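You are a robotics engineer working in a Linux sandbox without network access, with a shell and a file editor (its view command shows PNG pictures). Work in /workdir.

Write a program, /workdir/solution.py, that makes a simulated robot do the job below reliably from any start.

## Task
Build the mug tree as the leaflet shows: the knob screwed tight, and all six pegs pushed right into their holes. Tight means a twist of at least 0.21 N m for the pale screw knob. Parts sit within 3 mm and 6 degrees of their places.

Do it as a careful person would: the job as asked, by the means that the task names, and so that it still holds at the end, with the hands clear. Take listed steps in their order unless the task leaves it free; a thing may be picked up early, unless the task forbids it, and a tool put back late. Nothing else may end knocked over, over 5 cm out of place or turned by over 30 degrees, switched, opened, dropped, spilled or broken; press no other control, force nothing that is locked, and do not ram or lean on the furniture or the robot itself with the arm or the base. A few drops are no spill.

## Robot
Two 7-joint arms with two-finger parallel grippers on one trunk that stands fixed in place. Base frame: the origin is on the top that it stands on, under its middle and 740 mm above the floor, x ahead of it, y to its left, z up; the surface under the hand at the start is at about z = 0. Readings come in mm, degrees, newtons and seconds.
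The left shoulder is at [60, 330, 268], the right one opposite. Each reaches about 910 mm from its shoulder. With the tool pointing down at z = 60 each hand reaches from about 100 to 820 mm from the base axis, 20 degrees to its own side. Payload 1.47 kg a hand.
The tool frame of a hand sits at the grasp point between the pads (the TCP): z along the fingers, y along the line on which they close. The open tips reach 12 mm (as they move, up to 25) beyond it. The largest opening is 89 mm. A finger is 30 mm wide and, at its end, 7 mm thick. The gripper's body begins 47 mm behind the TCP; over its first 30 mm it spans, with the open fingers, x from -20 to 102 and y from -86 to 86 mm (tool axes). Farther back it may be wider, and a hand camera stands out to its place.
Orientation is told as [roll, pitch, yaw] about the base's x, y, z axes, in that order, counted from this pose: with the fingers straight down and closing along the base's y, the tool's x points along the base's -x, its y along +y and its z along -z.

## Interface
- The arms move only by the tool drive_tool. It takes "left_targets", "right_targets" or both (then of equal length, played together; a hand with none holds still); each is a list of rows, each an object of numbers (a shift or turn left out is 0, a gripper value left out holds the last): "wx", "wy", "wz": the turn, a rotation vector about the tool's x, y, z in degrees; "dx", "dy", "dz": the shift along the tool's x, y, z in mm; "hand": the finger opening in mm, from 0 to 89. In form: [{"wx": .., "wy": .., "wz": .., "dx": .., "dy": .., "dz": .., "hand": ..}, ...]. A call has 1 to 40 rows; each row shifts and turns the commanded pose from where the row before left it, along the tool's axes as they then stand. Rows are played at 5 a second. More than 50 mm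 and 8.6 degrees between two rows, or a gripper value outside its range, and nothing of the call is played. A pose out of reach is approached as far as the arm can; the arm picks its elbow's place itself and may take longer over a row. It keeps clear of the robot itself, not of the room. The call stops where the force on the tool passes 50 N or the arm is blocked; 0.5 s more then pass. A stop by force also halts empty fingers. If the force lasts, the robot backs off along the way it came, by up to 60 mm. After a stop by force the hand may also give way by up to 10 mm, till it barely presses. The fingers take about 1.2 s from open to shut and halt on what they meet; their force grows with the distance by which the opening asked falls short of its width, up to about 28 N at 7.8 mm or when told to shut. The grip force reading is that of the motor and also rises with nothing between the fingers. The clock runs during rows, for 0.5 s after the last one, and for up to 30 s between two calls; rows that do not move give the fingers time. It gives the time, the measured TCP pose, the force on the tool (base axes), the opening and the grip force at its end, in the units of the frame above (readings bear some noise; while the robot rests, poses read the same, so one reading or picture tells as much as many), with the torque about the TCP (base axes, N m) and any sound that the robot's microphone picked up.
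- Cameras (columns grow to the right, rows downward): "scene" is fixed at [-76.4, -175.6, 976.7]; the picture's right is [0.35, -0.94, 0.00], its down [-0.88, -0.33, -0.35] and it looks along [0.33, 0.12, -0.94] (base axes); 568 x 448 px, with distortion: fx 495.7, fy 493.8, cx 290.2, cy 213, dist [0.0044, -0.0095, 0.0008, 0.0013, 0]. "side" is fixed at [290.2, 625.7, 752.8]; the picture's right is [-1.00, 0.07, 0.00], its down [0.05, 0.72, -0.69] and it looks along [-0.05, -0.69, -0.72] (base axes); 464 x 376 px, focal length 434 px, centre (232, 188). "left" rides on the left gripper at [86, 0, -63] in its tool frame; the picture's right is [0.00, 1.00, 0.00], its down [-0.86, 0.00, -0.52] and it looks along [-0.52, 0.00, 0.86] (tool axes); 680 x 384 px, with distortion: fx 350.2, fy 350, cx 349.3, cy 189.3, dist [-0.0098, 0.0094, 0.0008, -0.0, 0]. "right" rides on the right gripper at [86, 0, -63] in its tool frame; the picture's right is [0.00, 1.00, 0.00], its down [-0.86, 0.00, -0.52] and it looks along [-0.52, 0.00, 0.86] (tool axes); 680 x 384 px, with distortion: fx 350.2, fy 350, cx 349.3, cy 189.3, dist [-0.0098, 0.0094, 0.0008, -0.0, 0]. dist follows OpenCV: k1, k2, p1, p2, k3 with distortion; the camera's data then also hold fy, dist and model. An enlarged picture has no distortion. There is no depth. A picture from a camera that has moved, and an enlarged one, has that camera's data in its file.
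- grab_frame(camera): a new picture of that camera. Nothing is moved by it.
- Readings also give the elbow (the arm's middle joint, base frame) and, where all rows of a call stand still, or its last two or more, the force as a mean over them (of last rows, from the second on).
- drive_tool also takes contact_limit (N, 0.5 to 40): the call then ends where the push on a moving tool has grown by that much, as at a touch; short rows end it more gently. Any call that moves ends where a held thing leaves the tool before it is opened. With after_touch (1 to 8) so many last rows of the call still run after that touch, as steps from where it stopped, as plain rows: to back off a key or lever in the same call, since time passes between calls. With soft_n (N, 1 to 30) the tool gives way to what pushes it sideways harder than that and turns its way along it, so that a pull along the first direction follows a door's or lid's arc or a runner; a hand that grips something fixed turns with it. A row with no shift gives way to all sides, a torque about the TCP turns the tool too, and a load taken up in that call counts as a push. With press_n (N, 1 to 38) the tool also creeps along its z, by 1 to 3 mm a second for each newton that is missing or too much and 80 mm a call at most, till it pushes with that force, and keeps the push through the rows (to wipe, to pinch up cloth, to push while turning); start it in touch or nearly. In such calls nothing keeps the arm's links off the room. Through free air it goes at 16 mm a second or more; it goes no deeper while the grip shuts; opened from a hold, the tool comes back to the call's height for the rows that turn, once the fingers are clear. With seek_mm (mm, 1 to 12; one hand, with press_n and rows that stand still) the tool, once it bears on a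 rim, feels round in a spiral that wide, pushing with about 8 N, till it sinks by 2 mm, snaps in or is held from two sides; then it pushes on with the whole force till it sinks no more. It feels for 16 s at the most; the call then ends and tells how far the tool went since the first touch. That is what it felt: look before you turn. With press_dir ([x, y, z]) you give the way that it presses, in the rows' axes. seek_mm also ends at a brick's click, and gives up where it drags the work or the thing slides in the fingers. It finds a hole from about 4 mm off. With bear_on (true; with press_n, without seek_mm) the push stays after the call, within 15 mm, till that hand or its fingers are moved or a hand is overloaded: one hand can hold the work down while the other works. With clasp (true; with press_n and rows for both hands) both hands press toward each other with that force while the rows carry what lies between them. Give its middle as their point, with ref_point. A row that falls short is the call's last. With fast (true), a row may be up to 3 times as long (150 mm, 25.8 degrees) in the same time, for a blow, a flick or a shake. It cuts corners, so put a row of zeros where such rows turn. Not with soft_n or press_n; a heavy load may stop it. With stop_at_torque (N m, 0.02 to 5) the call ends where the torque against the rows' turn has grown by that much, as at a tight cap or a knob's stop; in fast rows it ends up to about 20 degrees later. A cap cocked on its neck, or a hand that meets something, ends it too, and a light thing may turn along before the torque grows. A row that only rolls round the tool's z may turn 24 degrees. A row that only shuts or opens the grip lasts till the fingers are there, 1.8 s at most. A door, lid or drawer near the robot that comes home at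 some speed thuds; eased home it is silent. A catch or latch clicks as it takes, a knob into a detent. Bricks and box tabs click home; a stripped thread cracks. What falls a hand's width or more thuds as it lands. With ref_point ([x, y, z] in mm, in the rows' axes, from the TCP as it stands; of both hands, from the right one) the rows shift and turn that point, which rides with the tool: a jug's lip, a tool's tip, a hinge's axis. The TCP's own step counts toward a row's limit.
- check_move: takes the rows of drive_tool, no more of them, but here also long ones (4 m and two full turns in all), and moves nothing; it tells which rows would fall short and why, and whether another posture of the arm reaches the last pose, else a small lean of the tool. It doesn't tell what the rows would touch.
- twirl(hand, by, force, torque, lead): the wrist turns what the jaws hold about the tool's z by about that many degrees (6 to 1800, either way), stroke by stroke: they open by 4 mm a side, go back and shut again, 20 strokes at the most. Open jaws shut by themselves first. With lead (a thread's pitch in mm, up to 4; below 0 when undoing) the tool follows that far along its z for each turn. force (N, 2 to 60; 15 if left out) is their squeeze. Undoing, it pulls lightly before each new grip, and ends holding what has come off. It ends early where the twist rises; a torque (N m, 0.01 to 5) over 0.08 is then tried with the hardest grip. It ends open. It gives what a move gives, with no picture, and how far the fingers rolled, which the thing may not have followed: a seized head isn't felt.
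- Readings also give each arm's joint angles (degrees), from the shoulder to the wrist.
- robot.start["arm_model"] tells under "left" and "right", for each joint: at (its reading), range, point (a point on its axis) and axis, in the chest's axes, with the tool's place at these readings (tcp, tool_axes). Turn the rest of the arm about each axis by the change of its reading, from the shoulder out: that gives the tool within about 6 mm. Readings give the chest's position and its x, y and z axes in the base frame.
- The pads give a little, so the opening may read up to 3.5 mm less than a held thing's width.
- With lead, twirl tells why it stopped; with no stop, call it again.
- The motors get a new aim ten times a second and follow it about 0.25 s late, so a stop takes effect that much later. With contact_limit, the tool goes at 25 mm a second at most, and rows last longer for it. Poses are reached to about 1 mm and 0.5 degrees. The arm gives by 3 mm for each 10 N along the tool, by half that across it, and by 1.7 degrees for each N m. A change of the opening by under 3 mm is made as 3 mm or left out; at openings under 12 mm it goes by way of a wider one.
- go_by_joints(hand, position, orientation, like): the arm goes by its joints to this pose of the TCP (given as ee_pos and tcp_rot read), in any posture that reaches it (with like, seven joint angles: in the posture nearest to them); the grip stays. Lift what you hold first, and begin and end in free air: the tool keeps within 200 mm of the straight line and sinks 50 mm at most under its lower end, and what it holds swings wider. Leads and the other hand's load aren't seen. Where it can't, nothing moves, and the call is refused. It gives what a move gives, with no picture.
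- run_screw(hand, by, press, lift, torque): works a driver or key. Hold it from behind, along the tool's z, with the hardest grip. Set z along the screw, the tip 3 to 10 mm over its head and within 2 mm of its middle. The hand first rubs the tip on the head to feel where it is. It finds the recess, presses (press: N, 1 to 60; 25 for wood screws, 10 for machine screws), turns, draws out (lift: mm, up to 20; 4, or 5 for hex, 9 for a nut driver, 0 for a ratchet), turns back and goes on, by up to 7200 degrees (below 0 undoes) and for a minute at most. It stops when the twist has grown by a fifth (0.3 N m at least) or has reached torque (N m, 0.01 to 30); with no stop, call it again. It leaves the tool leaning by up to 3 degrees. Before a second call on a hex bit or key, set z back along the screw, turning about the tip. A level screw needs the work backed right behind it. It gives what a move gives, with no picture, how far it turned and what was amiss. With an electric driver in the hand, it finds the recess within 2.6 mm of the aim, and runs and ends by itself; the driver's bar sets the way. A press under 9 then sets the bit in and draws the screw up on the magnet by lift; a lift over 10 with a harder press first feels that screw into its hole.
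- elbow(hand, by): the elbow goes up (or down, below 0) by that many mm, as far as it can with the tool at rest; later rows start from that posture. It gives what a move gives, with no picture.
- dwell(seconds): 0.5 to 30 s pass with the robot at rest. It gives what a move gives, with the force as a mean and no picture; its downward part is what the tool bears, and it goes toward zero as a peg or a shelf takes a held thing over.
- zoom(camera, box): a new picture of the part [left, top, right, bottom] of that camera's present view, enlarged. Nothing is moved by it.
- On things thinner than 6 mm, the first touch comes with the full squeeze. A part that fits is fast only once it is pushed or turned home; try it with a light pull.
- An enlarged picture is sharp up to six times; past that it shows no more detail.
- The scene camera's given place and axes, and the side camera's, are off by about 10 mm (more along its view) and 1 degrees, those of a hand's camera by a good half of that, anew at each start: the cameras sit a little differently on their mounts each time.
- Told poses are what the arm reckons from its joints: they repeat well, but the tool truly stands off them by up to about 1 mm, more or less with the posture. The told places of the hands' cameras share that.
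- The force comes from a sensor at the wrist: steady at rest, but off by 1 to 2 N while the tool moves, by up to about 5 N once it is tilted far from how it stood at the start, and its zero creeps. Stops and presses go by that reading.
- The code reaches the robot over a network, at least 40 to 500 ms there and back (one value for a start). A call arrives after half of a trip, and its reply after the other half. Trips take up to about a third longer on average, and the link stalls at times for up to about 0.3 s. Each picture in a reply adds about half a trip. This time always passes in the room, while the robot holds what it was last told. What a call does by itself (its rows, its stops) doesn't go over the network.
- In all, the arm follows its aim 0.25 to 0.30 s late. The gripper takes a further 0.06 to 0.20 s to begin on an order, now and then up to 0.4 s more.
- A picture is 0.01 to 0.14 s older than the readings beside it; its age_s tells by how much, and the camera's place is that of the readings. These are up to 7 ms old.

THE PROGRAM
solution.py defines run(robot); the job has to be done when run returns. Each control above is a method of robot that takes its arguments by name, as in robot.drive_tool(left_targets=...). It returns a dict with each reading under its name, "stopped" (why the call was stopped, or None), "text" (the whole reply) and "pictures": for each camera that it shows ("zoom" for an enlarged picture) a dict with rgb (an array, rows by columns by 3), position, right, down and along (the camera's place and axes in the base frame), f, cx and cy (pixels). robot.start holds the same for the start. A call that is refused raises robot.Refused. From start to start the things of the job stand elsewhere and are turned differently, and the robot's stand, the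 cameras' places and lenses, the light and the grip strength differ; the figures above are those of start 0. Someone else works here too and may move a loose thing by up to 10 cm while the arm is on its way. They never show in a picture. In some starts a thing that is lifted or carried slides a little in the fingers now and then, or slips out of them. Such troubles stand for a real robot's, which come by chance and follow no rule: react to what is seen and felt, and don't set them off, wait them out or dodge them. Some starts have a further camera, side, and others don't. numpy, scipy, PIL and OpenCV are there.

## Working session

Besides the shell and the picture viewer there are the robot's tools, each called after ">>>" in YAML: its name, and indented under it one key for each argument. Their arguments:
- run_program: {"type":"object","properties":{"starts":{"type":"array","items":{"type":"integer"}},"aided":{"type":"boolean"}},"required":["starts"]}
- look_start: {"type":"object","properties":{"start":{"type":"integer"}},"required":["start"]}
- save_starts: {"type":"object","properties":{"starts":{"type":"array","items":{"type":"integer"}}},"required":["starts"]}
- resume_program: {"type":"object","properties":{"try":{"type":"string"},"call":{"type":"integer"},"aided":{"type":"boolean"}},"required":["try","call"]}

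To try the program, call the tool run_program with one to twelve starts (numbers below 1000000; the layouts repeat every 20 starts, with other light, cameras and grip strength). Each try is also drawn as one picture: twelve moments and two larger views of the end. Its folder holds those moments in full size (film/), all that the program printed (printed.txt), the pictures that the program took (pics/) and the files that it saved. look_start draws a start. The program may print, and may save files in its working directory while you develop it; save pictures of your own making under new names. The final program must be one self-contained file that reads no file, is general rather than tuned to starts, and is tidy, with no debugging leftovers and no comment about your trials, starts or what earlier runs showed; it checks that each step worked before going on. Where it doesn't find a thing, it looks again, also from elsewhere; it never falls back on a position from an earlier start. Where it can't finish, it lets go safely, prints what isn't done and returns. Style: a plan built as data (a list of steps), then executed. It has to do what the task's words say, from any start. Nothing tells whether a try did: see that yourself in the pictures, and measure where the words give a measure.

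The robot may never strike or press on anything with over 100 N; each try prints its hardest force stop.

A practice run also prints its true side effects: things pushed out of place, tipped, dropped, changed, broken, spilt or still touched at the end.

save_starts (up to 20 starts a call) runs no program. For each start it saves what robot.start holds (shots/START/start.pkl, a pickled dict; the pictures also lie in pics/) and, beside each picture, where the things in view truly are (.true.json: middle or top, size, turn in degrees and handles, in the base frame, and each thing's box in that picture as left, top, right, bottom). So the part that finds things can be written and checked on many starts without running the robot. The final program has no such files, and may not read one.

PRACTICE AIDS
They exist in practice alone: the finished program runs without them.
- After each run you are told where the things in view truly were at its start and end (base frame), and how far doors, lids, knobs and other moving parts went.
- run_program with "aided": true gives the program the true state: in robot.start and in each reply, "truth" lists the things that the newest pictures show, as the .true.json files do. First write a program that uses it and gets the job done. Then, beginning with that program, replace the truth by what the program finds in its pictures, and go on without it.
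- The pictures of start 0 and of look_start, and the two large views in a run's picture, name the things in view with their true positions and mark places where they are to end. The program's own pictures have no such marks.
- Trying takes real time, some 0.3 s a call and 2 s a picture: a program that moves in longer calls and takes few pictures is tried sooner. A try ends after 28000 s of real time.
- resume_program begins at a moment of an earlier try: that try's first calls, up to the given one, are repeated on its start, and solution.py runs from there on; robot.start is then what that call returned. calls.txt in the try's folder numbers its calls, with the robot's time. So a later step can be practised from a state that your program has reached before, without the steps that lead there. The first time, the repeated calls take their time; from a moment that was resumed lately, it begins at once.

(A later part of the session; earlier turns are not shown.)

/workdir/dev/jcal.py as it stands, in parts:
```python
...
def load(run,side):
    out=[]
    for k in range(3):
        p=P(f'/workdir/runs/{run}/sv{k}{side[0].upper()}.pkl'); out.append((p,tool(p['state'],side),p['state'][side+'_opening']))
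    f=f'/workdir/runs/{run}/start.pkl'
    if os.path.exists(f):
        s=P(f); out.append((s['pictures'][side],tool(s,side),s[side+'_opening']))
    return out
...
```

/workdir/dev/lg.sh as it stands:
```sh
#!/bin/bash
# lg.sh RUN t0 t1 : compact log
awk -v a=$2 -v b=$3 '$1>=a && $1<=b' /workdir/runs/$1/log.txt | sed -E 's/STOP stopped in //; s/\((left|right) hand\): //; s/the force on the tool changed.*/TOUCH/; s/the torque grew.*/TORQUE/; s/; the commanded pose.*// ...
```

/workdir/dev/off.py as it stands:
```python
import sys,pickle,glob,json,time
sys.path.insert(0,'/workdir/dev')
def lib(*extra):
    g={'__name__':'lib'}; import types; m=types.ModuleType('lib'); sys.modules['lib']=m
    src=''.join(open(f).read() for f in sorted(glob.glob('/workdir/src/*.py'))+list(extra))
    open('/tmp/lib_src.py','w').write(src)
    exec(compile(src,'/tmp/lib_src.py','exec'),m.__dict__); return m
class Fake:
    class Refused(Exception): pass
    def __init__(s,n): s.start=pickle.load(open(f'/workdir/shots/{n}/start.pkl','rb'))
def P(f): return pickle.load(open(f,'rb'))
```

```bash
cd /workdir && dev/lg.sh 017_start3 553.6 638.2 | sed -E "s/\['stops so far: 1'\]//; s/fit_peg>//; s/set_peg>//" | grep -v "take>\|measure_load"
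```

```text
 555.7 l present_hole>turn_tree>set_fingers n1 p[315.6 -0.3 304.9] F[0.1 0.5 0.3] tw0.00 o54.3 ['stops so far: 2, the hardest at 50 N']
 555.7 PIC 63 left turn_tree>over_knob>look
 555.7 fit#89 turn_tree>over_knob>measure_tree v[63] ['hub', 'collar', 'knob'] d[-0.3 -0.4 0.4] r[0. 0. 0.] -> [315.2 -0.3 200.4] yaw6.4 ag1.00 n260
 556.9 l turn_tree>steer n1 p[315.6 -0.3 304.9] F[-0.1 0.4 0.3] tw0.00 o54.3 ['stops so far: 2, the hardest at 50 N']
 558.5 l present_hole>turn_tree>roll n4 p[315.5 -0.3 304.5] F[0. 0.4 0.3] tw-0.01 o45.6 ['stops so far: 2, the hardest at 50 N']
 561.6 l present_hole>turn_tree>roll n9 p[315.6 -0.7 304.9] F[0.8 0.6 0.6] tw0.01 o30.9 ['stops so far: 2, the hardest at 50 N']
 563.4 l present_hole>turn_tree>roll n4 p[315.2 -0.2 304.7] F[0.2 0.2 0.6] tw-0.01 o45.6 ['stops so far: 2, the hardest at 50 N']
 566.3 l present_hole>turn_tree>roll n9 p[315.6 -0.4 304.8] F[-0.3 1.7 1.3] tw0.10 o30.9 ['stops so far: 2, the hardest at 50 N']
 567.1 l present_hole>turn_tree>set_fingers n1 p[315.6 -0.4 304.8] F[0.3 1.2 0.8] tw0.05 o30.9 ['stops so far: 2, the hardest at 50 N']
 568.2 l present_hole>turn_tree>bear_down n2 {'press_n': 12.0, 'press_dir': [0.0, -0.0, 1.0], 'bear_on': True} p[315.7 -0.5 304.8] F[-2.3 4.9 11.7] tw0.03 o30.9 ['stops so far: 2, the hardes
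 580.6 r fetch>take n5 p[373. -293.7 103.6] F[-0.6 0.9 -1.] tw-0.01 o14.1 ['stops so far: 2, the hardest at 50 N']
 581.9 r fetch>take n3 p[372.6 -293.8 163.7] F[-0.4 0.9 -1.] tw-0.02 o14.1 ['stops so far: 2, the hardest at 50 N']
 584.8 r go>travel n10 p[381.9 -91.1 195.9] F[-0.3 0.9 -0.3] tw-0.01 o14.1 ['stops so far: 2, the hardest at 50 N']
 584.8 PIC 66 right g>look
 584.8 PIC 67 right sight_hole>look
 584.8 fit#94 sight_hole>measure_hub v[67] ['hub'] d[-0.4 -0. 0.6] r[0. 0. 0.] -> [314.8 -0.3 98.6] yaw-173.4 ag1.00 n108
 584.8 fit#95 sight_hole>measure_hub>measure_holes v[67] ['hub'] d[-0. 0. -0.] r[0. 0. 0.3] -> [314.8 -0.3 98.6] yaw-179.1 ag0.92 n131
 584.8 fit#96 sight_hole>measure_hub>measure_holes v[67] ['hub'] d[0. 0. -0.] r[0. 0. 1.9] -> [314.8 -0.3 98.6] yaw-173.5 ag0.95 n132
 584.8 fit#97 sight_hole>measure_hub>measure_holes v[67] ['hub'] d[0. -0. -0.] r[0. 0. -1.7] -> [314.8 -0.3 98.6] yaw-173.1 ag0.96 n132
 586.7 r steer n3 p[371.6 -76.1 183.1] F[-0.5 1.3 -0.6] tw-0.01 o14.1 ['stops so far: 2, the hardest at 50 N']
 586.7 PIC 68 right g>look
 586.7 PIC 69 right sight_hole>look
 586.7 fit#100 sight_hole>measure_hub v[69] ['hub'] d[0.1 -0.2 0.2] r[0. 0. 0.] -> [314.9 -0.5 98.2] yaw-173.1 ag1.00 n107
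 586.7 fit#101 sight_hole>measure_hub>measure_holes v[69] ['hub'] d[0. -0. 0.] r[0. 0. 0.8] -> [314.9 -0.5 98.3] yaw-179.3 ag0.91 n128
 586.7 fit#102 sight_hole>measure_hub>measure_holes v[69] ['hub'] d[0. 0. -0.] r[0. 0. 2.8] -> [314.9 -0.5 98.2] yaw-173.4 ag0.95 n130
 586.7 fit#103 sight_hole>measure_hub>measure_holes v[69] ['hub'] d[0. -0. -0.] r[0. 0. -1.] -> [314.9 -0.5 98.2] yaw-173.2 ag0.95 n130
 588.3 r steer n1 p[367. -71.2 178.4] F[-0.3 0.6 -0.5] tw-0.01 o14.1 ['stops so far: 2, the hardest at 50 N']
 589.1 r steer n1 p[365. -67.8 174.6] F[-0.5 0.9 -0.8] tw-0.01 o14.1 ['stops so far: 2, the hardest at 50 N']
 592.2 r push_in n12 c14 p[352.5 -50.8 156.4] F[-0.1 -1.5 -0.1] tw-0.02 o14.1 ['stops so far: 2, the hardest at 50 N']
 593.4 r release>set_fingers n1 p[352. -49.7 155.4] F[-0.8 0.9 -0.7] tw-0.01 o30.0 ['stops so far: 2, the hardest at 50 N']
 595.3 r g>set_peg n6 p[386.6 -96.5 204.3] F[-0.5 1. -0.7] tw-0.02 o30.0 ['stops so far: 2, the hardest at 50 N']
 595.3 PIC 70 right g>look
 595.3 PEG expected [344.3 -40.1 145.6] [([266.0, -6.0, 143.0], 52, -156.0), ([335.0, 45.0, 143.0], 52, 134.0), ([345.0, -40.0, 144.0], 51, 69.0)]
 597.1 r push_home>go>travel n1 p[389.7 -101.2 209.3] F[-0.6 1. -0.7] tw-0.01 o0.0 ['stops so far: 2, the hardest at 50 N']
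 600.1 r push_home>steer n13 c4 p[376.6 -84. 191.3] F[-0.3 0.8 -0.4] tw-0.02 o0.0 row 12 TOUCH
 603.1 r g>push_home n12 p[375.6 -83.5 191.5] F[9.5 -13.4 17.7] tw-0.02 o0.0 ['stops so far: 2, the hardest at 50 N']
 604.4 r g>push_home>rest n3 p[375.6 -83.4 191.5] F[9.3 -13.4 17.6] tw-0.02 o0.0 ['stops so far: 2, the hardest at 50 N']
 606.4 r g>push_home n6 p[376.2 -84.8 191.] F[-0.4 1. -0.7] tw-0.01 o0.0 ['stops so far: 2, the hardest at 50 N']
 608.1 r g>push_home n5 p[412.7 -132.6 241.3] F[-0.9 1.2 -0.7] tw-0.02 o0.0 ['stops so far: 2, the hardest at 50 N']
 608.1 PIC 71 right g>look
 608.1 PEG expected [343.2 -38.6 144.1] [([266.0, -6.0, 143.0], 52, -156.0), ([335.0, 45.0, 143.0], 52, 134.0), ([345.0, -40.0, 144.0], 51, 67.0)]
 608.1 ===== upper peg 1
 622.4 r fetch>take n5 p[373.1 -245. 104.6] F[-1. 1.1 -1.] tw-0.02 o14.1 ['stops so far: 2, the hardest at 50 N']
 623.7 r fetch>take n3 p[373.8 -244.7 164.5] F[-0.8 1.4 -1.1] tw-0.02 o14.1 ['stops so far: 2, the hardest at 50 N']
 628.0 r go>travel n17 p[270.8 -104.8 298.8] F[-0.7 0.8 -1.] tw-0.02 o14.1 ['stops so far: 2, the hardest at 50 N']
 628.0 PIC 74 right g>look
 628.0 PIC 75 right sight_hole>look
 628.0 fit#108 sight_hole>measure_hub v[75] ['hub'] d[1.4 0.8 0.4] r[0. 0. 0.] -> [316.2 0.4 200.4] yaw-113.5 ag1.00 n111
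 628.0 fit#109 sight_hole>measure_hub>measure_holes v[75] ['hub'] d[-0. -0. 0.] r[0. 0. 0.3] -> [316.2 0.3 200.4] yaw-121.3 ag0.88 n134
 628.0 fit#110 sight_hole>measure_hub>measure_holes v[75] ['hub'] d[0. -0. -0.] r[0. 0. 4.3] -> [316.2 0.3 200.4] yaw-113.2 ag1.00 n136
 628.0 fit#111 sight_hole>measure_hub>measure_holes v[75] ['hub'] d[-0. -0. -0.] r[0. 0. 0.5] -> [316.2 0.3 200.4] yaw-113.0 ag0.99 n136
 630.0 r steer n3 p[277.9 -87.1 284.9] F[-0.9 0.9 -0.7] tw-0.02 o14.1 ['stops so far: 2, the hardest at 50 N']
 630.0 PIC 76 right g>look
 630.0 PIC 77 right sight_hole>look
 630.0 fit#114 sight_hole>measure_hub v[77] ['hub'] d[-0.1 0.2 0.1] r[0. 0. 0.] -> [316.1 0.5 200.1] yaw-113.2 ag1.00 n112
 630.0 fit#115 sight_hole>measure_hub>measure_holes v[77] ['hub'] d[0. 0. -0.] r[0. 0. -0.1] -> [316.1 0.5 200.1] yaw-120.3 ag0.91 n136
 630.0 fit#116 sight_hole>measure_hub>measure_holes v[77] ['hub'] d[0. 0. -0.] r[0. 0. 2.9] -> [316.1 0.5 200.1] yaw-113.3 ag1.00 n134
 630.0 fit#117 sight_hole>measure_hub>measure_holes v[77] ['hub'] d[0. 0. -0.] r[0. 0. -0.9] -> [316.1 0.5 200.1] yaw-113.1 ag1.00 n134
 631.6 r steer n1 p[282.2 -80.9 280.4] F[-0.7 0.8 -1.] tw-0.02 o14.1 ['stops so far: 2, the hardest at 50 N']
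 632.4 r steer n1 p[282.2 -77.7 276.8] F[-0.6 0.9 -1.2] tw-0.02 o14.1 ['stops so far: 2, the hardest at 50 N']
 634.7 r push_in n12 c14 p[286.5 -68.4 270.] F[-0.6 0.9 -1.4] tw-0.02 o14.1 row 8 TOUCH
 636.0 r push_in n7 c14 p[286.3 -68.1 269.8] F[-0.9 1.3 -1.2] tw-0.01 o14.1 row 4 TOUCH
 638.1 r push_in n7 p[271.9 -101. 299.5] F[-0.9 1.2 -0.7] tw-0.03 o14.1 ['stops so far: 2, the hardest at 50 N']
 638.1 !!!!! Trouble the peg does not go into its hole
```

```bash
cd /workdir && sed -i "s/s\/>move n/s\/ \\\\[.stops so far.*\/\/; s\/>move n/" dev/lg.sh; for r in 2 3 12; do echo == $r; dev/lg.sh 017_start$r 0 2000 | grep -E "push_in|push_home>steer|push_home>rest|PEG exp|!!!" | sed -E 's/\[\(.*, \(\[/[/; s/ o[0-9.]+//; s/ tw[-0-9.]+//; s/push_home>//' | cut -c1-110 | tail -n +3; done; W=400 dev/lg.sh 017_start3 620 631 | grep "measure_load\|PIC"; S=1 N=1 python3 dev/vf.py 017_start3 106 112 v75 v77
```

```text
== 2
 650.6 r set_peg>push_in n12 c14 p[188.5 -32.1 155.3] F[1.3 -10.7 7.5] 
 655.2 PEG expected [184.6 -19. 146.4] [([186.0, -19.0, 143.0], 52, -26.0)]
 661.9 r steer n13 c4 p[199. -70.6 191.6] F[0.5 -0.4 1.] row 13 TOUCH
 666.2 r g>rest n3 p[198.2 -69.8 191.9] F[4.6 -14.4 17.6] 
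 670.2 PEG expected [183.9 -16.2 144.1] [([186.0, -19.0, 143.0], 52, -28.0)]
 722.2 r set_peg>push_in n12 c14 p[235.1 12.9 156.2] F[3.6 -2.7 2.1] 
 726.5 PEG expected [222.3 16.2 145.8] [140.0, -6.0, 143.0], 52, -87.0)]
 733.3 r steer n13 c4 p[274.8 3.4 190.8] F[0.3 -0.1 0.7] row 13 TOUCH
 738.3 r g>rest n3 p[272.8 2.8 191.2] F[16. -4.4 18.5] 
 742.6 PEG expected [220.2 16.7 144.1] [139.0, -6.0, 143.0], 52, -87.0)]
 799.8 r set_peg>push_in n12 c14 p[226.9 -3. 158.3] F[3.7 -3.7 3.4] 
 804.2 PEG expected [216.3 3. 145.8] [218.0, 3.0, 143.0], 52, 81.0)]
 811.0 r steer n13 c4 p[263. -25. 190.7] F[0.6 -0.3 0.8] row 12 TOUCH
 816.1 r g>rest n3 p[261.1 -24.4 191.9] F[14.1 -9.8 18.2] 
 820.4 PEG expected [214.5 4.1 144.1] [217.0, 3.0, 143.0], 52, 81.0)]
 868.0 r set_peg>push_in n12 c14 p[238.6 -8.9 270.4] F[1. -0.8 0.7] row 9 TOUCH
 869.9 r set_peg>push_in n7 c14 p[238.6 -8.9 270.4] F[0.5 -1. 0.7] row 4 TOUCH
 872.1 r set_peg>push_in n6 p[269.1 -25.8 299.2] F[0.2 -0.1 0.2] 
 872.1 !!!!! Trouble the peg does not go into its hole
 911.1 r set_peg>push_in n12 c14 p[229.9 -4. 257.6] F[5. -4. 4.7] 
 915.4 PEG expected [217.1 2.3 248.8] [174.0, -22.0, 143.0], 52, 22.0)]
 921.9 r steer n12 c4 p[263.8 -23.4 293.4] F[0.5 -0.5 0.9] row 12 TOUCH
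 926.8 r g>rest n3 p[262.1 -23.8 293.9] F[13.8 -7.6 17.3] 
 931.1 PEG expected [214.3 3.9 246.1] [174.0, -22.0, 143.0], 52, 22.0)]
 983.3 r set_peg>push_in n12 c14 p[229.7 -2.9 258.1] F[4.4 -3.2 1.8] 
 987.2 PEG expected [217.2 3.2 248.4] [131.0, 5
 994.2 r steer n14 c4 p[264.9 -21.1 293.4] F[0.6 -0.3 0.9] row 14 TOUCH
 999.2 r g>rest n3 p[263. -21. 294.1] F[14.1 -7.2 17.9] 
1003.7 PEG expected [214.7 4.4 246.1] [130.0, 5
1059.5 r set_peg>push_in n12 c14 p[219. -17.2 257.2] F[3.1 -5.9 4.6] 
1063.8 PEG expected [208.9 -8.3 248.2] [185.0, 74
1070.4 r steer n12 c4 p[248.5 -44.3 293.6] F[0.4 -0.6 0.9] row 12 TOUCH
1075.3 r g>rest n3 p[247.5 -44. 293.4] F[12. -12.6 19.2] 
1079.7 PEG expected [207. -6.5 246.1] [185.0, 74.
== 3
 107.1 !!!!! NoWay the left arm finds no way
 107.1 !!!!! NoWay the left arm finds no way
 114.0 !!!!! Lost the left arm was stopped on its way
 351.1 !!!!! Trouble the knob does not get tight
 377.5 !!!!! Trouble the right arm fell short
 477.5 r set_peg>push_in n12 c14 p[326.7 -60.6 155.4] F[-2.3 -6.9 3.1] 
 481.9 PEG expected [323.8 -47.2 145.6] [([325.0, -48.0, 143.0], 52, -12.0)]
 486.7 r steer n13 c4 p[332.4 -101.3 191.4] F[-0.4 0. -0.2] row 12 TOUCH
 490.7 r g>rest n3 p[332.1 -101.1 190.7] F[2.3 -16.4 16.5] 
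 494.1 PEG expected [323.5 -45.4 144.1] [([324.0, -48.0, 143.0], 52, -13.0)]
 538.6 r set_peg>push_in n10 c14 p[352.9 -50.6 157.4] F[0.7 -3.5 0.] 
 542.1 PEG expected [344.9 -39.4 145.5] [267.0, -6.0, 143.0], 52, -106.0)]
 546.6 r steer n13 c4 p[377.7 -82.6 191.8] F[-0.6 0.3 0.1] row 13 TOUCH
 551.0 r g>rest n3 p[376.3 -82. 193.1] F[-0.7 0.9 -0.3] 
 553.5 PEG expected [343.9 -38. 144.1] [266.0, -6.0, 143.0], 52, -106.0)]
 592.2 r set_peg>push_in n12 c14 p[352.5 -50.8 156.4] F[-0.1 -1.5 -0.1] 
 595.3 PEG expected [344.3 -40.1 145.6] [345.0, -40.0, 144.0], 51, 69.0)]
 600.1 r steer n13 c4 p[376.6 -84. 191.3] F[-0.3 0.8 -0.4] row 12 TOUCH
 604.4 r g>rest n3 p[375.6 -83.4 191.5] F[9.3 -13.4 17.6] 
 608.1 PEG expected [343.2 -38.6 144.1] [345.0, -40.0, 144.0], 51, 67.0)]
 634.7 r set_peg>push_in n12 c14 p[286.5 -68.4 270.] F[-0.6 0.9 -1.4] row 8 TOUCH
 636.0 r set_peg>push_in n7 c14 p[286.3 -68.1 269.8] F[-0.9 1.3 -1.2] row 4 TOUCH
 638.1 r set_peg>push_in n7 p[271.9 -101. 299.5] F[-0.9 1.2 -0.7] 
 638.1 !!!!! Trouble the peg does not go into its hole
 663.9 r set_peg>push_in n12 c14 p[287.7 -66.7 269.6] F[-0.7 1.1 -1.3] row 7 TOUCH
 665.2 r set_peg>push_in n8 c14 p[287.6 -66.6 269.3] F[-0.8 0.8 -0.8] row 4 TOUCH
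 667.1 r set_peg>push_in n6 p[274.5 -97.5 297.6] F[-0.6 1.1 -1.4] 
 667.1 !!!!! Trouble the peg does not go into its hole
 693.0 r set_peg>push_in n12 c14 p[287.7 -65.8 266.4] F[-0.9 1.1 -0.5] row 7 TOUCH
 694.4 r set_peg>push_in n7 c14 p[288.4 -64.1 264.8] F[-0.9 0.9 -0.6] row 4 TOUCH
 696.5 r set_peg>push_in n7 p[274.8 -97.5 294.7] F[-0.9 1.1 -0.9] 
 696.5 !!!!! Trouble the peg does not go into its hole
 722.4 r set_peg>push_in n12 c14 p[290.7 -62.4 264.1] F[-1. 1. -0.8] row 8 TOUCH
 723.7 r set_peg>push_in n7 c14 p[290.9 -61.4 263.6] F[-0.7 1.1 -1.] row 3 TOUCH
 725.8 r set_peg>push_in n7 p[276. -95. 294.6] F[-0.5 1.1 -0.8] 
 725.8 !!!!! Trouble the peg does not go into its hole
 751.9 r set_peg>push_in n12 c14 p[291.3 -59.2 263.6] F[-0.4 0.6 -0.9] row 8 TOUCH
 753.2 r set_peg>push_in n7 c14 p[291.7 -58.9 263.5] F[-1.6 0.3 -0.5] row 3 TOUCH
 755.3 r set_peg>push_in n7 p[276.6 -92.5 293.4] F[-0.4 1.2 -0.4] 
 755.3 !!!!! Trouble the peg does not go into its hole
 781.7 r set_peg>push_in n10 c14 p[291.8 -57.8 264.1] F[-3. -0.9 0.] row 7 TOUCH
 783.0 r set_peg>push_in n7 c14 p[292.1 -57.1 263.9] F[-2. 0.8 0.1] row 3 TOUCH
 785.1 r set_peg>push_in n7 p[277.2 -90.3 293.] F[-0.6 1.4 -0.6] 
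 785.1 !!!!! Trouble the peg does not go into its hole
== 12
 419.6 !!!!! Trouble the knob does not get tight
 500.3 !!!!! Trouble the knob does not get tight
 582.4 !!!!! Trouble the knob does not get tight
 663.9 !!!!! Trouble the knob does not get tight
 789.0 r set_peg>push_in n12 c14 p[233.3 -51.5 154.4] F[1.4 -5.5 2.7] 
 792.7 PEG expected [225.3 -38.7 145.4] [([225.0, -40.0, 143.0], 52, -107.0)]
 798.2 r steer n14 c4 p[253.2 -85.2 191.6] F[0.3 0.3 0.6] row 14 TOUCH
 802.2 r g>rest n3 p[251.8 -84.6 191.9] F[7.3 -12.6 18.6] 
 805.7 PEG expected [224.5 -37.3 144.1] [([225.0, -39.0, 143.0], 52, -107.0)]
 847.8 r set_peg>push_in n12 c14 p[252.6 -31.4 156.9] F[0.9 -3.8 3.2] 
 851.7 PEG expected [242.1 -24. 145.7] [156.0, -18.0, 143.0], 52, 158.0)]
 856.6 r steer n14 c4 p[286.6 -54.4 191.4] F[0.2 0. 0.3] row 14 TOUCH
 861.0 r g>rest n3 p[285.1 -53.6 191.7] F[12.8 -8. 19.4] 
 864.7 PEG expected [240.5 -22.9 144.1] [155.0, -18.0, 143.0], 52, 158.0)]
 906.1 r set_peg>push_in n12 c14 p[251.3 -31.3 156.7] F[3.7 -3.1 2.9] 
 909.8 PEG expected [240.6 -24.6 146.1] [203.0, 52.0, 143.0], 52, 39.0)]
 915.0 r steer n13 c4 p[286. -53.6 191.6] F[0.2 0.3 0.] row 13 TOUCH
 919.4 r g>rest n3 p[284.7 -53.9 192.1] F[0.5 0.4 0.4] 
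 922.0 PEG expected [238.6 -23.2 144.1] [203.0, 52.0, 143.0], 52, 39.0)]
 959.0 r set_peg>push_in n12 c14 p[249.5 -31.6 258.6] F[3.7 -3. 3.9] 
 962.6 PEG expected [239.4 -24.8 248.1] [243.0, 24.0, 143.0], 52, -21.0)]
 967.9 r steer n13 c4 p[284.3 -54.5 293.5] F[0.4 0.3 0.5] row 13 TOUCH
 972.1 r g>rest n3 p[283.1 -53.6 294.3] F[13.6 -8.5 18.7] 
 975.8 PEG expected [237.4 -23.4 246.1] [243.0, 24.0, 143.0], 52, -21.0)]
1018.1 r set_peg>push_in n12 c14 p[250.8 -32.7 258.6] F[3.5 -5.8 4.4] 
1021.7 PEG expected [239.9 -25.8 248.3] [195.
1027.2 r steer n14 c4 p[284. -55.6 294.1] F[0.5 0.2 0.5] row 14 TOUCH
1031.4 r g>rest n3 p[282.5 -55. 294.6] F[12.3 -8.2 18.9] 
1035.1 PEG expected [237.7 -24.2 246.1] [194.
1075.8 r set_peg>push_in n12 c14 p[251. -33.7 257.6] F[3.1 -5.7 3.3] 
1079.4 PEG expected [240.3 -26.2 248.4] [244.0,
1084.6 r steer n13 c4 p[284.9 -55.7 294.2] F[-0.2 0.1 0.4] row 13 TOUCH
1088.9 r g>rest n3 p[284.2 -55.6 293.2] F[14. -9.4 14.5] 
1092.5 PEG expected [238. -24.7 246.1] [243.0, 
 628.0 PIC 74 right g>set_peg>look
 628.0 fit#106 g>set_peg>measure_load v[74] ['peg'] d[1.3 0.1 -1.] r[-0.2 0. -0.] -> [-1.3 0. 65.1] yaw-0.2 ag1.00 n48
 628.0 fit#107 g>set_peg>measure_load v[74] ['peg'] d[2.5 0. -2.4] r[-0.4 -0.4 -0.] -> [-0.4 0.1 63.7] yaw-0.2 ag1.00 n47
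 628.0 PIC 75 right set_peg>sight_hole>look
 630.0 PIC 76 right g>set_peg>look
 630.0 fit#112 g>set_peg>measure_load v[76] ['peg'] d[0.1 -0. -0.2] r[-0.1 -0. -0.] -> [-1.2 0.1 64.9] yaw-0.2 ag0.98 n56
 630.0 fit#113 g>set_peg>measure_load v[76] ['peg'] d[0.3 -0.1 -0.3] r[-0.2 -0.2 -0.] -> [-1.1 0.1 64.8] yaw-0.2 ag0.98 n56
 630.0 PIC 77 right set_peg>sight_hole>look
```

View /workdir/dev/m.png

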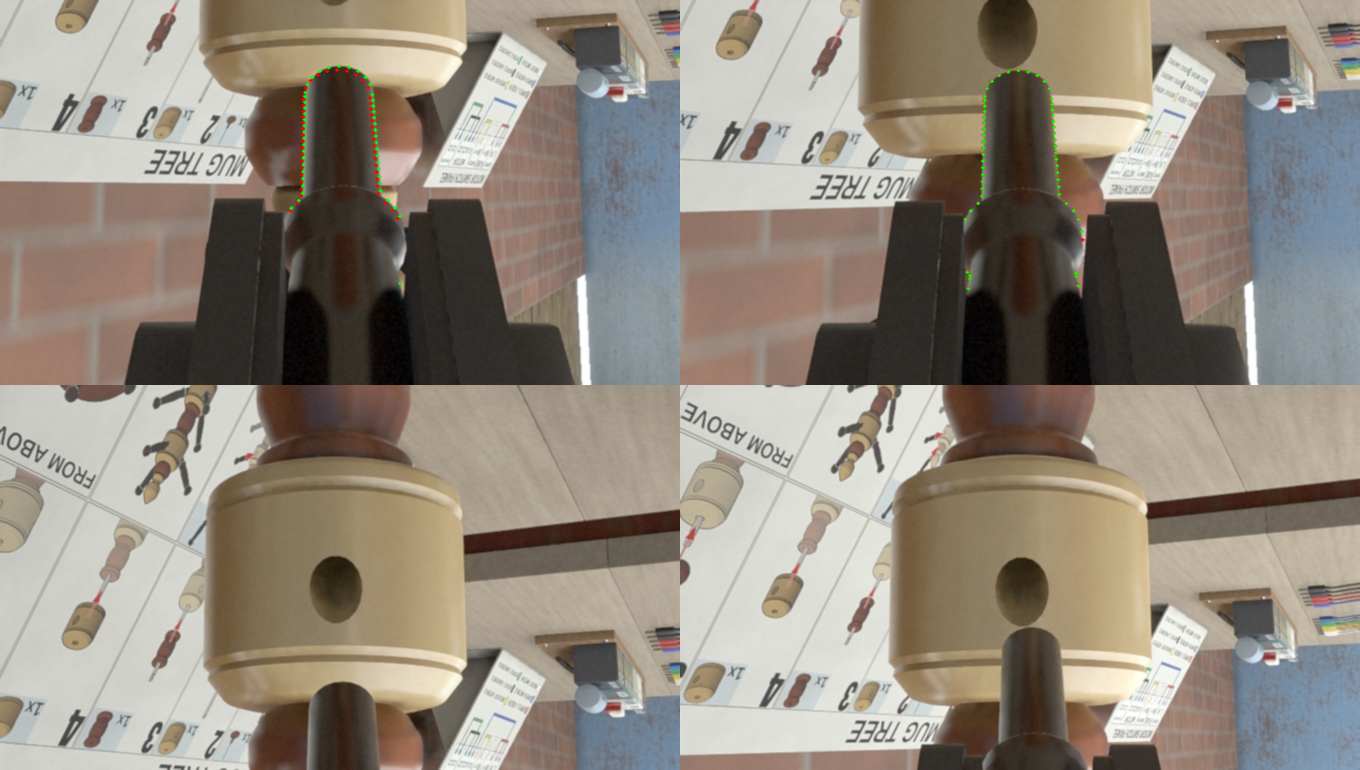

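```bash
cd /workdir && python3 - <<'E'
import os,re
for r in ('017_start12','017_start2'):
    prev=None;out=[]
    for l in open(f'runs/{r}/log.txt'):
        if '=====' in l: name=l.split('=====')[1].strip()[:10]; flag=True
        m=re.match(r'\s*([\d.]+) PIC (\d+)',l)
        if m and flag:
            t=os.path.getmtime(f'runs/{r}/v{int(m[2]):03d}.pkl'); c=float(m[1])
            if prev: out.append(f'{prev[2]}:{c-prev[1]:.0f}s x{(t-prev[0])/(c-prev[1]):.1f}')
            prev=(t,c,name); flag=False
    print(r,out)
E
grep -ih "sound\|click\|thud" runs/017*/log.txt | cut -c1-60,140-300 | head; python3 - <<'E'
import pickle,glob
for f in sorted(glob.glob('/workdir/runs/017_start12/v*.pkl'))[-1:]:
    for t in pickle.load(open(f,'rb'))['truth']: print(t)
E
grep -h "peg\|PEG" runs/014_start1/printed.txt | cut -c1-220 | tail -22
```

```text
017_start12 ['find the p:28s x2.6', 'lower hub :77s x4.2', 'long space:38s x3.4', 'upper hub :92s x3.3', 'short coll:37s x3.6', 'knob onto :36s x5.5', 'knob tight:431s x7.2', 'lower peg :59s x7.2', 'lower peg :59s x9.4', 'lower peg :58s x10.1', 'upper peg :54s x8.3', 'upper peg :59s x10.7']
017_start2 ['find the p:36s x2.5', 'lower hub :47s x3.5', 'long space:52s x3.0', 'upper hub :45s x3.2', 'short coll:51s x3.5', 'knob onto :47s x4.2', 'knob tight:312s x6.9', 'lower peg :72s x7.0', 'lower peg :73s x8.3', 'lower peg :78s x8.2', 'upper peg :110s x9.6', 'upper peg :72s x8.2']
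{'name': 'mug tree foot', 'centre': [198.0, 1.0, 141.0], 'size': [160.0, 160.0, 281.0], 'yaw': -40.0, 'tilt': 0, 'foot_top_z': [0.0, 281.0]}
{'name': 'pale peg hub', 'centre': [199.0, 1.0, 123.0], 'size': [58.0, 58.0, 50.0], 'yaw': -94.0, 'tilt': 0, 'foot_top_z': [98.0, 148.0]}
{'name': 'dark mug peg', 'centre': [240.0, -27.0, 245.0], 'size': [17.0, 17.0, 95.0], 'yaw': 78.0, 'tilt': 52, 'foot_top_z': [207.0, 284.0]}
{'name': 'dark mug peg', 'centre': [154.0, -21.0, 245.0], 'size': [17.0, 17.0, 95.0], 'yaw': 8.0, 'tilt': 52, 'foot_top_z': [208.0, 282.0]}
{'name': 'dark mug peg', 'centre': [195.0, -49.0, 143.0], 'size': [17.0, 17.0, 95.0], 'yaw': 104.0, 'tilt': 52, 'foot_top_z': [107.0, 180.0]}
{'name': 'pale peg hub', 'centre': [199.0, 1.0, 225.0], 'size': [58.0, 58.0, 50.0], 'yaw': -154.0, 'tilt': 0, 'foot_top_z': [200.0, 250.0]}
{'name': 'dark mug peg', 'centre': [202.0, 50.0, 245.0], 'size': [17.0, 17.0, 95.0], 'yaw': -177.0, 'tilt': 52, 'foot_top_z': [208.0, 282.0]}
{'name': 'dark mug peg', 'centre': [243.0, 22.0, 143.0], 'size': [17.0, 17.0, 95.0], 'yaw': 159.0, 'tilt': 52, 'foot_top_z': [105.0, 182.0]}
{'name': 'dark mug peg', 'centre': [158.0, 29.0, 143.0], 'size': [17.0, 17.0, 95.0], 'yaw': 98.0, 'tilt': 52, 'foot_top_z': [105.0, 182.0]}
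{'name': 'long red spacer', 'centre': [199.0, 1.0, 174.0], 'size': [36.0, 36.0, 52.0], 'yaw': -17.0, 'tilt': 0, 'foot_top_z': [148.0, 200.0]}
{'name': 'short red collar', 'centre': [199.0, 1.0, 260.0], 'size': [36.0, 36.0, 20.0], 'yaw': -174.0, 'tilt': 0, 'foot_top_z': [250.0, 270.0]}
{'name': 'pale screw knob', 'centre': [198.0, 1.0, 294.0], 'size': [31.0, 31.0, 48.0], 'yaw': -7.0, 'tilt': 0, 'foot_top_z': [270.0, 318.0]}
{'name': 'peg block', 'centre': [363.0, -316.0, 14.0], 'size': [144.0, 92.0, 28.0], 'yaw': -86.0, 'tilt': 0, 'foot_top_z': [0.0, 28.0]}
```

```bash
cd /workdir && python3 - <<'E'
import pickle,glob,numpy as np
for r in ('017_start12','017_start2','017_start3'):
    seen=None
    for f in sorted(glob.glob(f'/workdir/runs/{r}/v*.pkl')):
        T=pickle.load(open(f,'rb'))['truth']
        hubs=[t for t in T if 'hub' in t['name'] and t['centre'][2]>100]
        foot=[t for t in T if 'foot' in t['name']]; knob=[t for t in T if 'knob' in t['name'] and t['centre'][2]>280]
        if not foot or not knob: continue
        row=[int((x['yaw']-foot[0]['yaw'])%360) for x in knob+sorted(hubs,key=lambda t:t['centre'][2])]+[int(knob[0]['centre'][2])]
        if row!=seen: print(r,f[-7:-4],row,end=' | '); seen=row
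    print()
E
dev/lg.sh 017_start12 914 920; ls runs/017_start12/ | grep -v "^v0\|^v1"; S=1 python3 dev/vf.py 017_start12 $(grep "PIC.*g>look" runs/017_start12/log.txt | awk '{print "v"$3}' | sed -n '1p;2p;11p;12p')
```

```text
017_start12 043 [44, 306, 246, 330] | 017_start12 045 [108, 306, 247, 300] | 017_start12 046 [40, 306, 247, 294] | 017_start12 048 [45, 306, 247, 294] | 017_start12 050 [49, 306, 247, 294] | 017_start12 052 [47, 306, 247, 294] | 017_start12 054 [35, 306, 247, 294] | 017_start12 065 [34, 306, 246, 294] | 017_start12 092 [34, 306, 247, 294] | 017_start12 101 [33, 306, 246, 294] | 017_start12 107 [33, 305, 246, 294] | 017_start12 108 [33, 306, 246, 294] | 
017_start2 031 [275, 306, 248, 330] | 017_start2 033 [341, 306, 247, 300] | 017_start2 034 [275, 306, 248, 294] | 017_start2 036 [260, 307, 248, 294] | 017_start2 038 [260, 306, 247, 294] | 017_start2 046 [261, 306, 247, 294] | 017_start2 049 [261, 306, 248, 294] | 017_start2 056 [261, 307, 248, 294] | 017_start2 057 [261, 306, 248, 294] | 017_start2 067 [260, 306, 247, 294] | 017_start2 082 [261, 306, 248, 294] | 017_start2 083 [261, 307, 248, 294] | 017_start2 089 [260, 306, 247, 294] | 
017_start3 037 [221, 22, 323, 330] | 017_start3 039 [278, 23, 323, 300] | 017_start3 040 [211, 23, 323, 294] | 017_start3 044 [206, 23, 323, 294] | 017_start3 055 [205, 22, 322, 294] | 017_start3 064 [206, 23, 323, 294] | 017_start3 078 [206, 22, 323, 294] | 017_start3 080 [205, 22, 323, 294] | 017_start3 084 [205, 22, 322, 294] | 017_start3 090 [206, 23, 323, 294] | 017_start3 102 [205, 22, 322, 294] | 017_start3 108 [206, 23, 323, 294] | 
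 915.0 r push_home>steer n13 c4 p[286. -53.6 191.6] F[0.2 0.3 0.] tw-0.04 o0.0 row 13 TOUCH
 918.0 r g>push_home n12 p[284.7 -54. 192.1] F[1. 0.2 0.7] tw-0.04 o0.0 row 12 the force on the tool passed its limit at 50 N (the readin
 919.4 r g>push_home>rest n3 p[284.7 -53.9 192.1] F[0.5 0.4 0.4] tw-0.04 o0.0 
calls.txt
film
film.png
fits.pkl
log.txt
pics
printed.txt
solution.py
start.pkl
```

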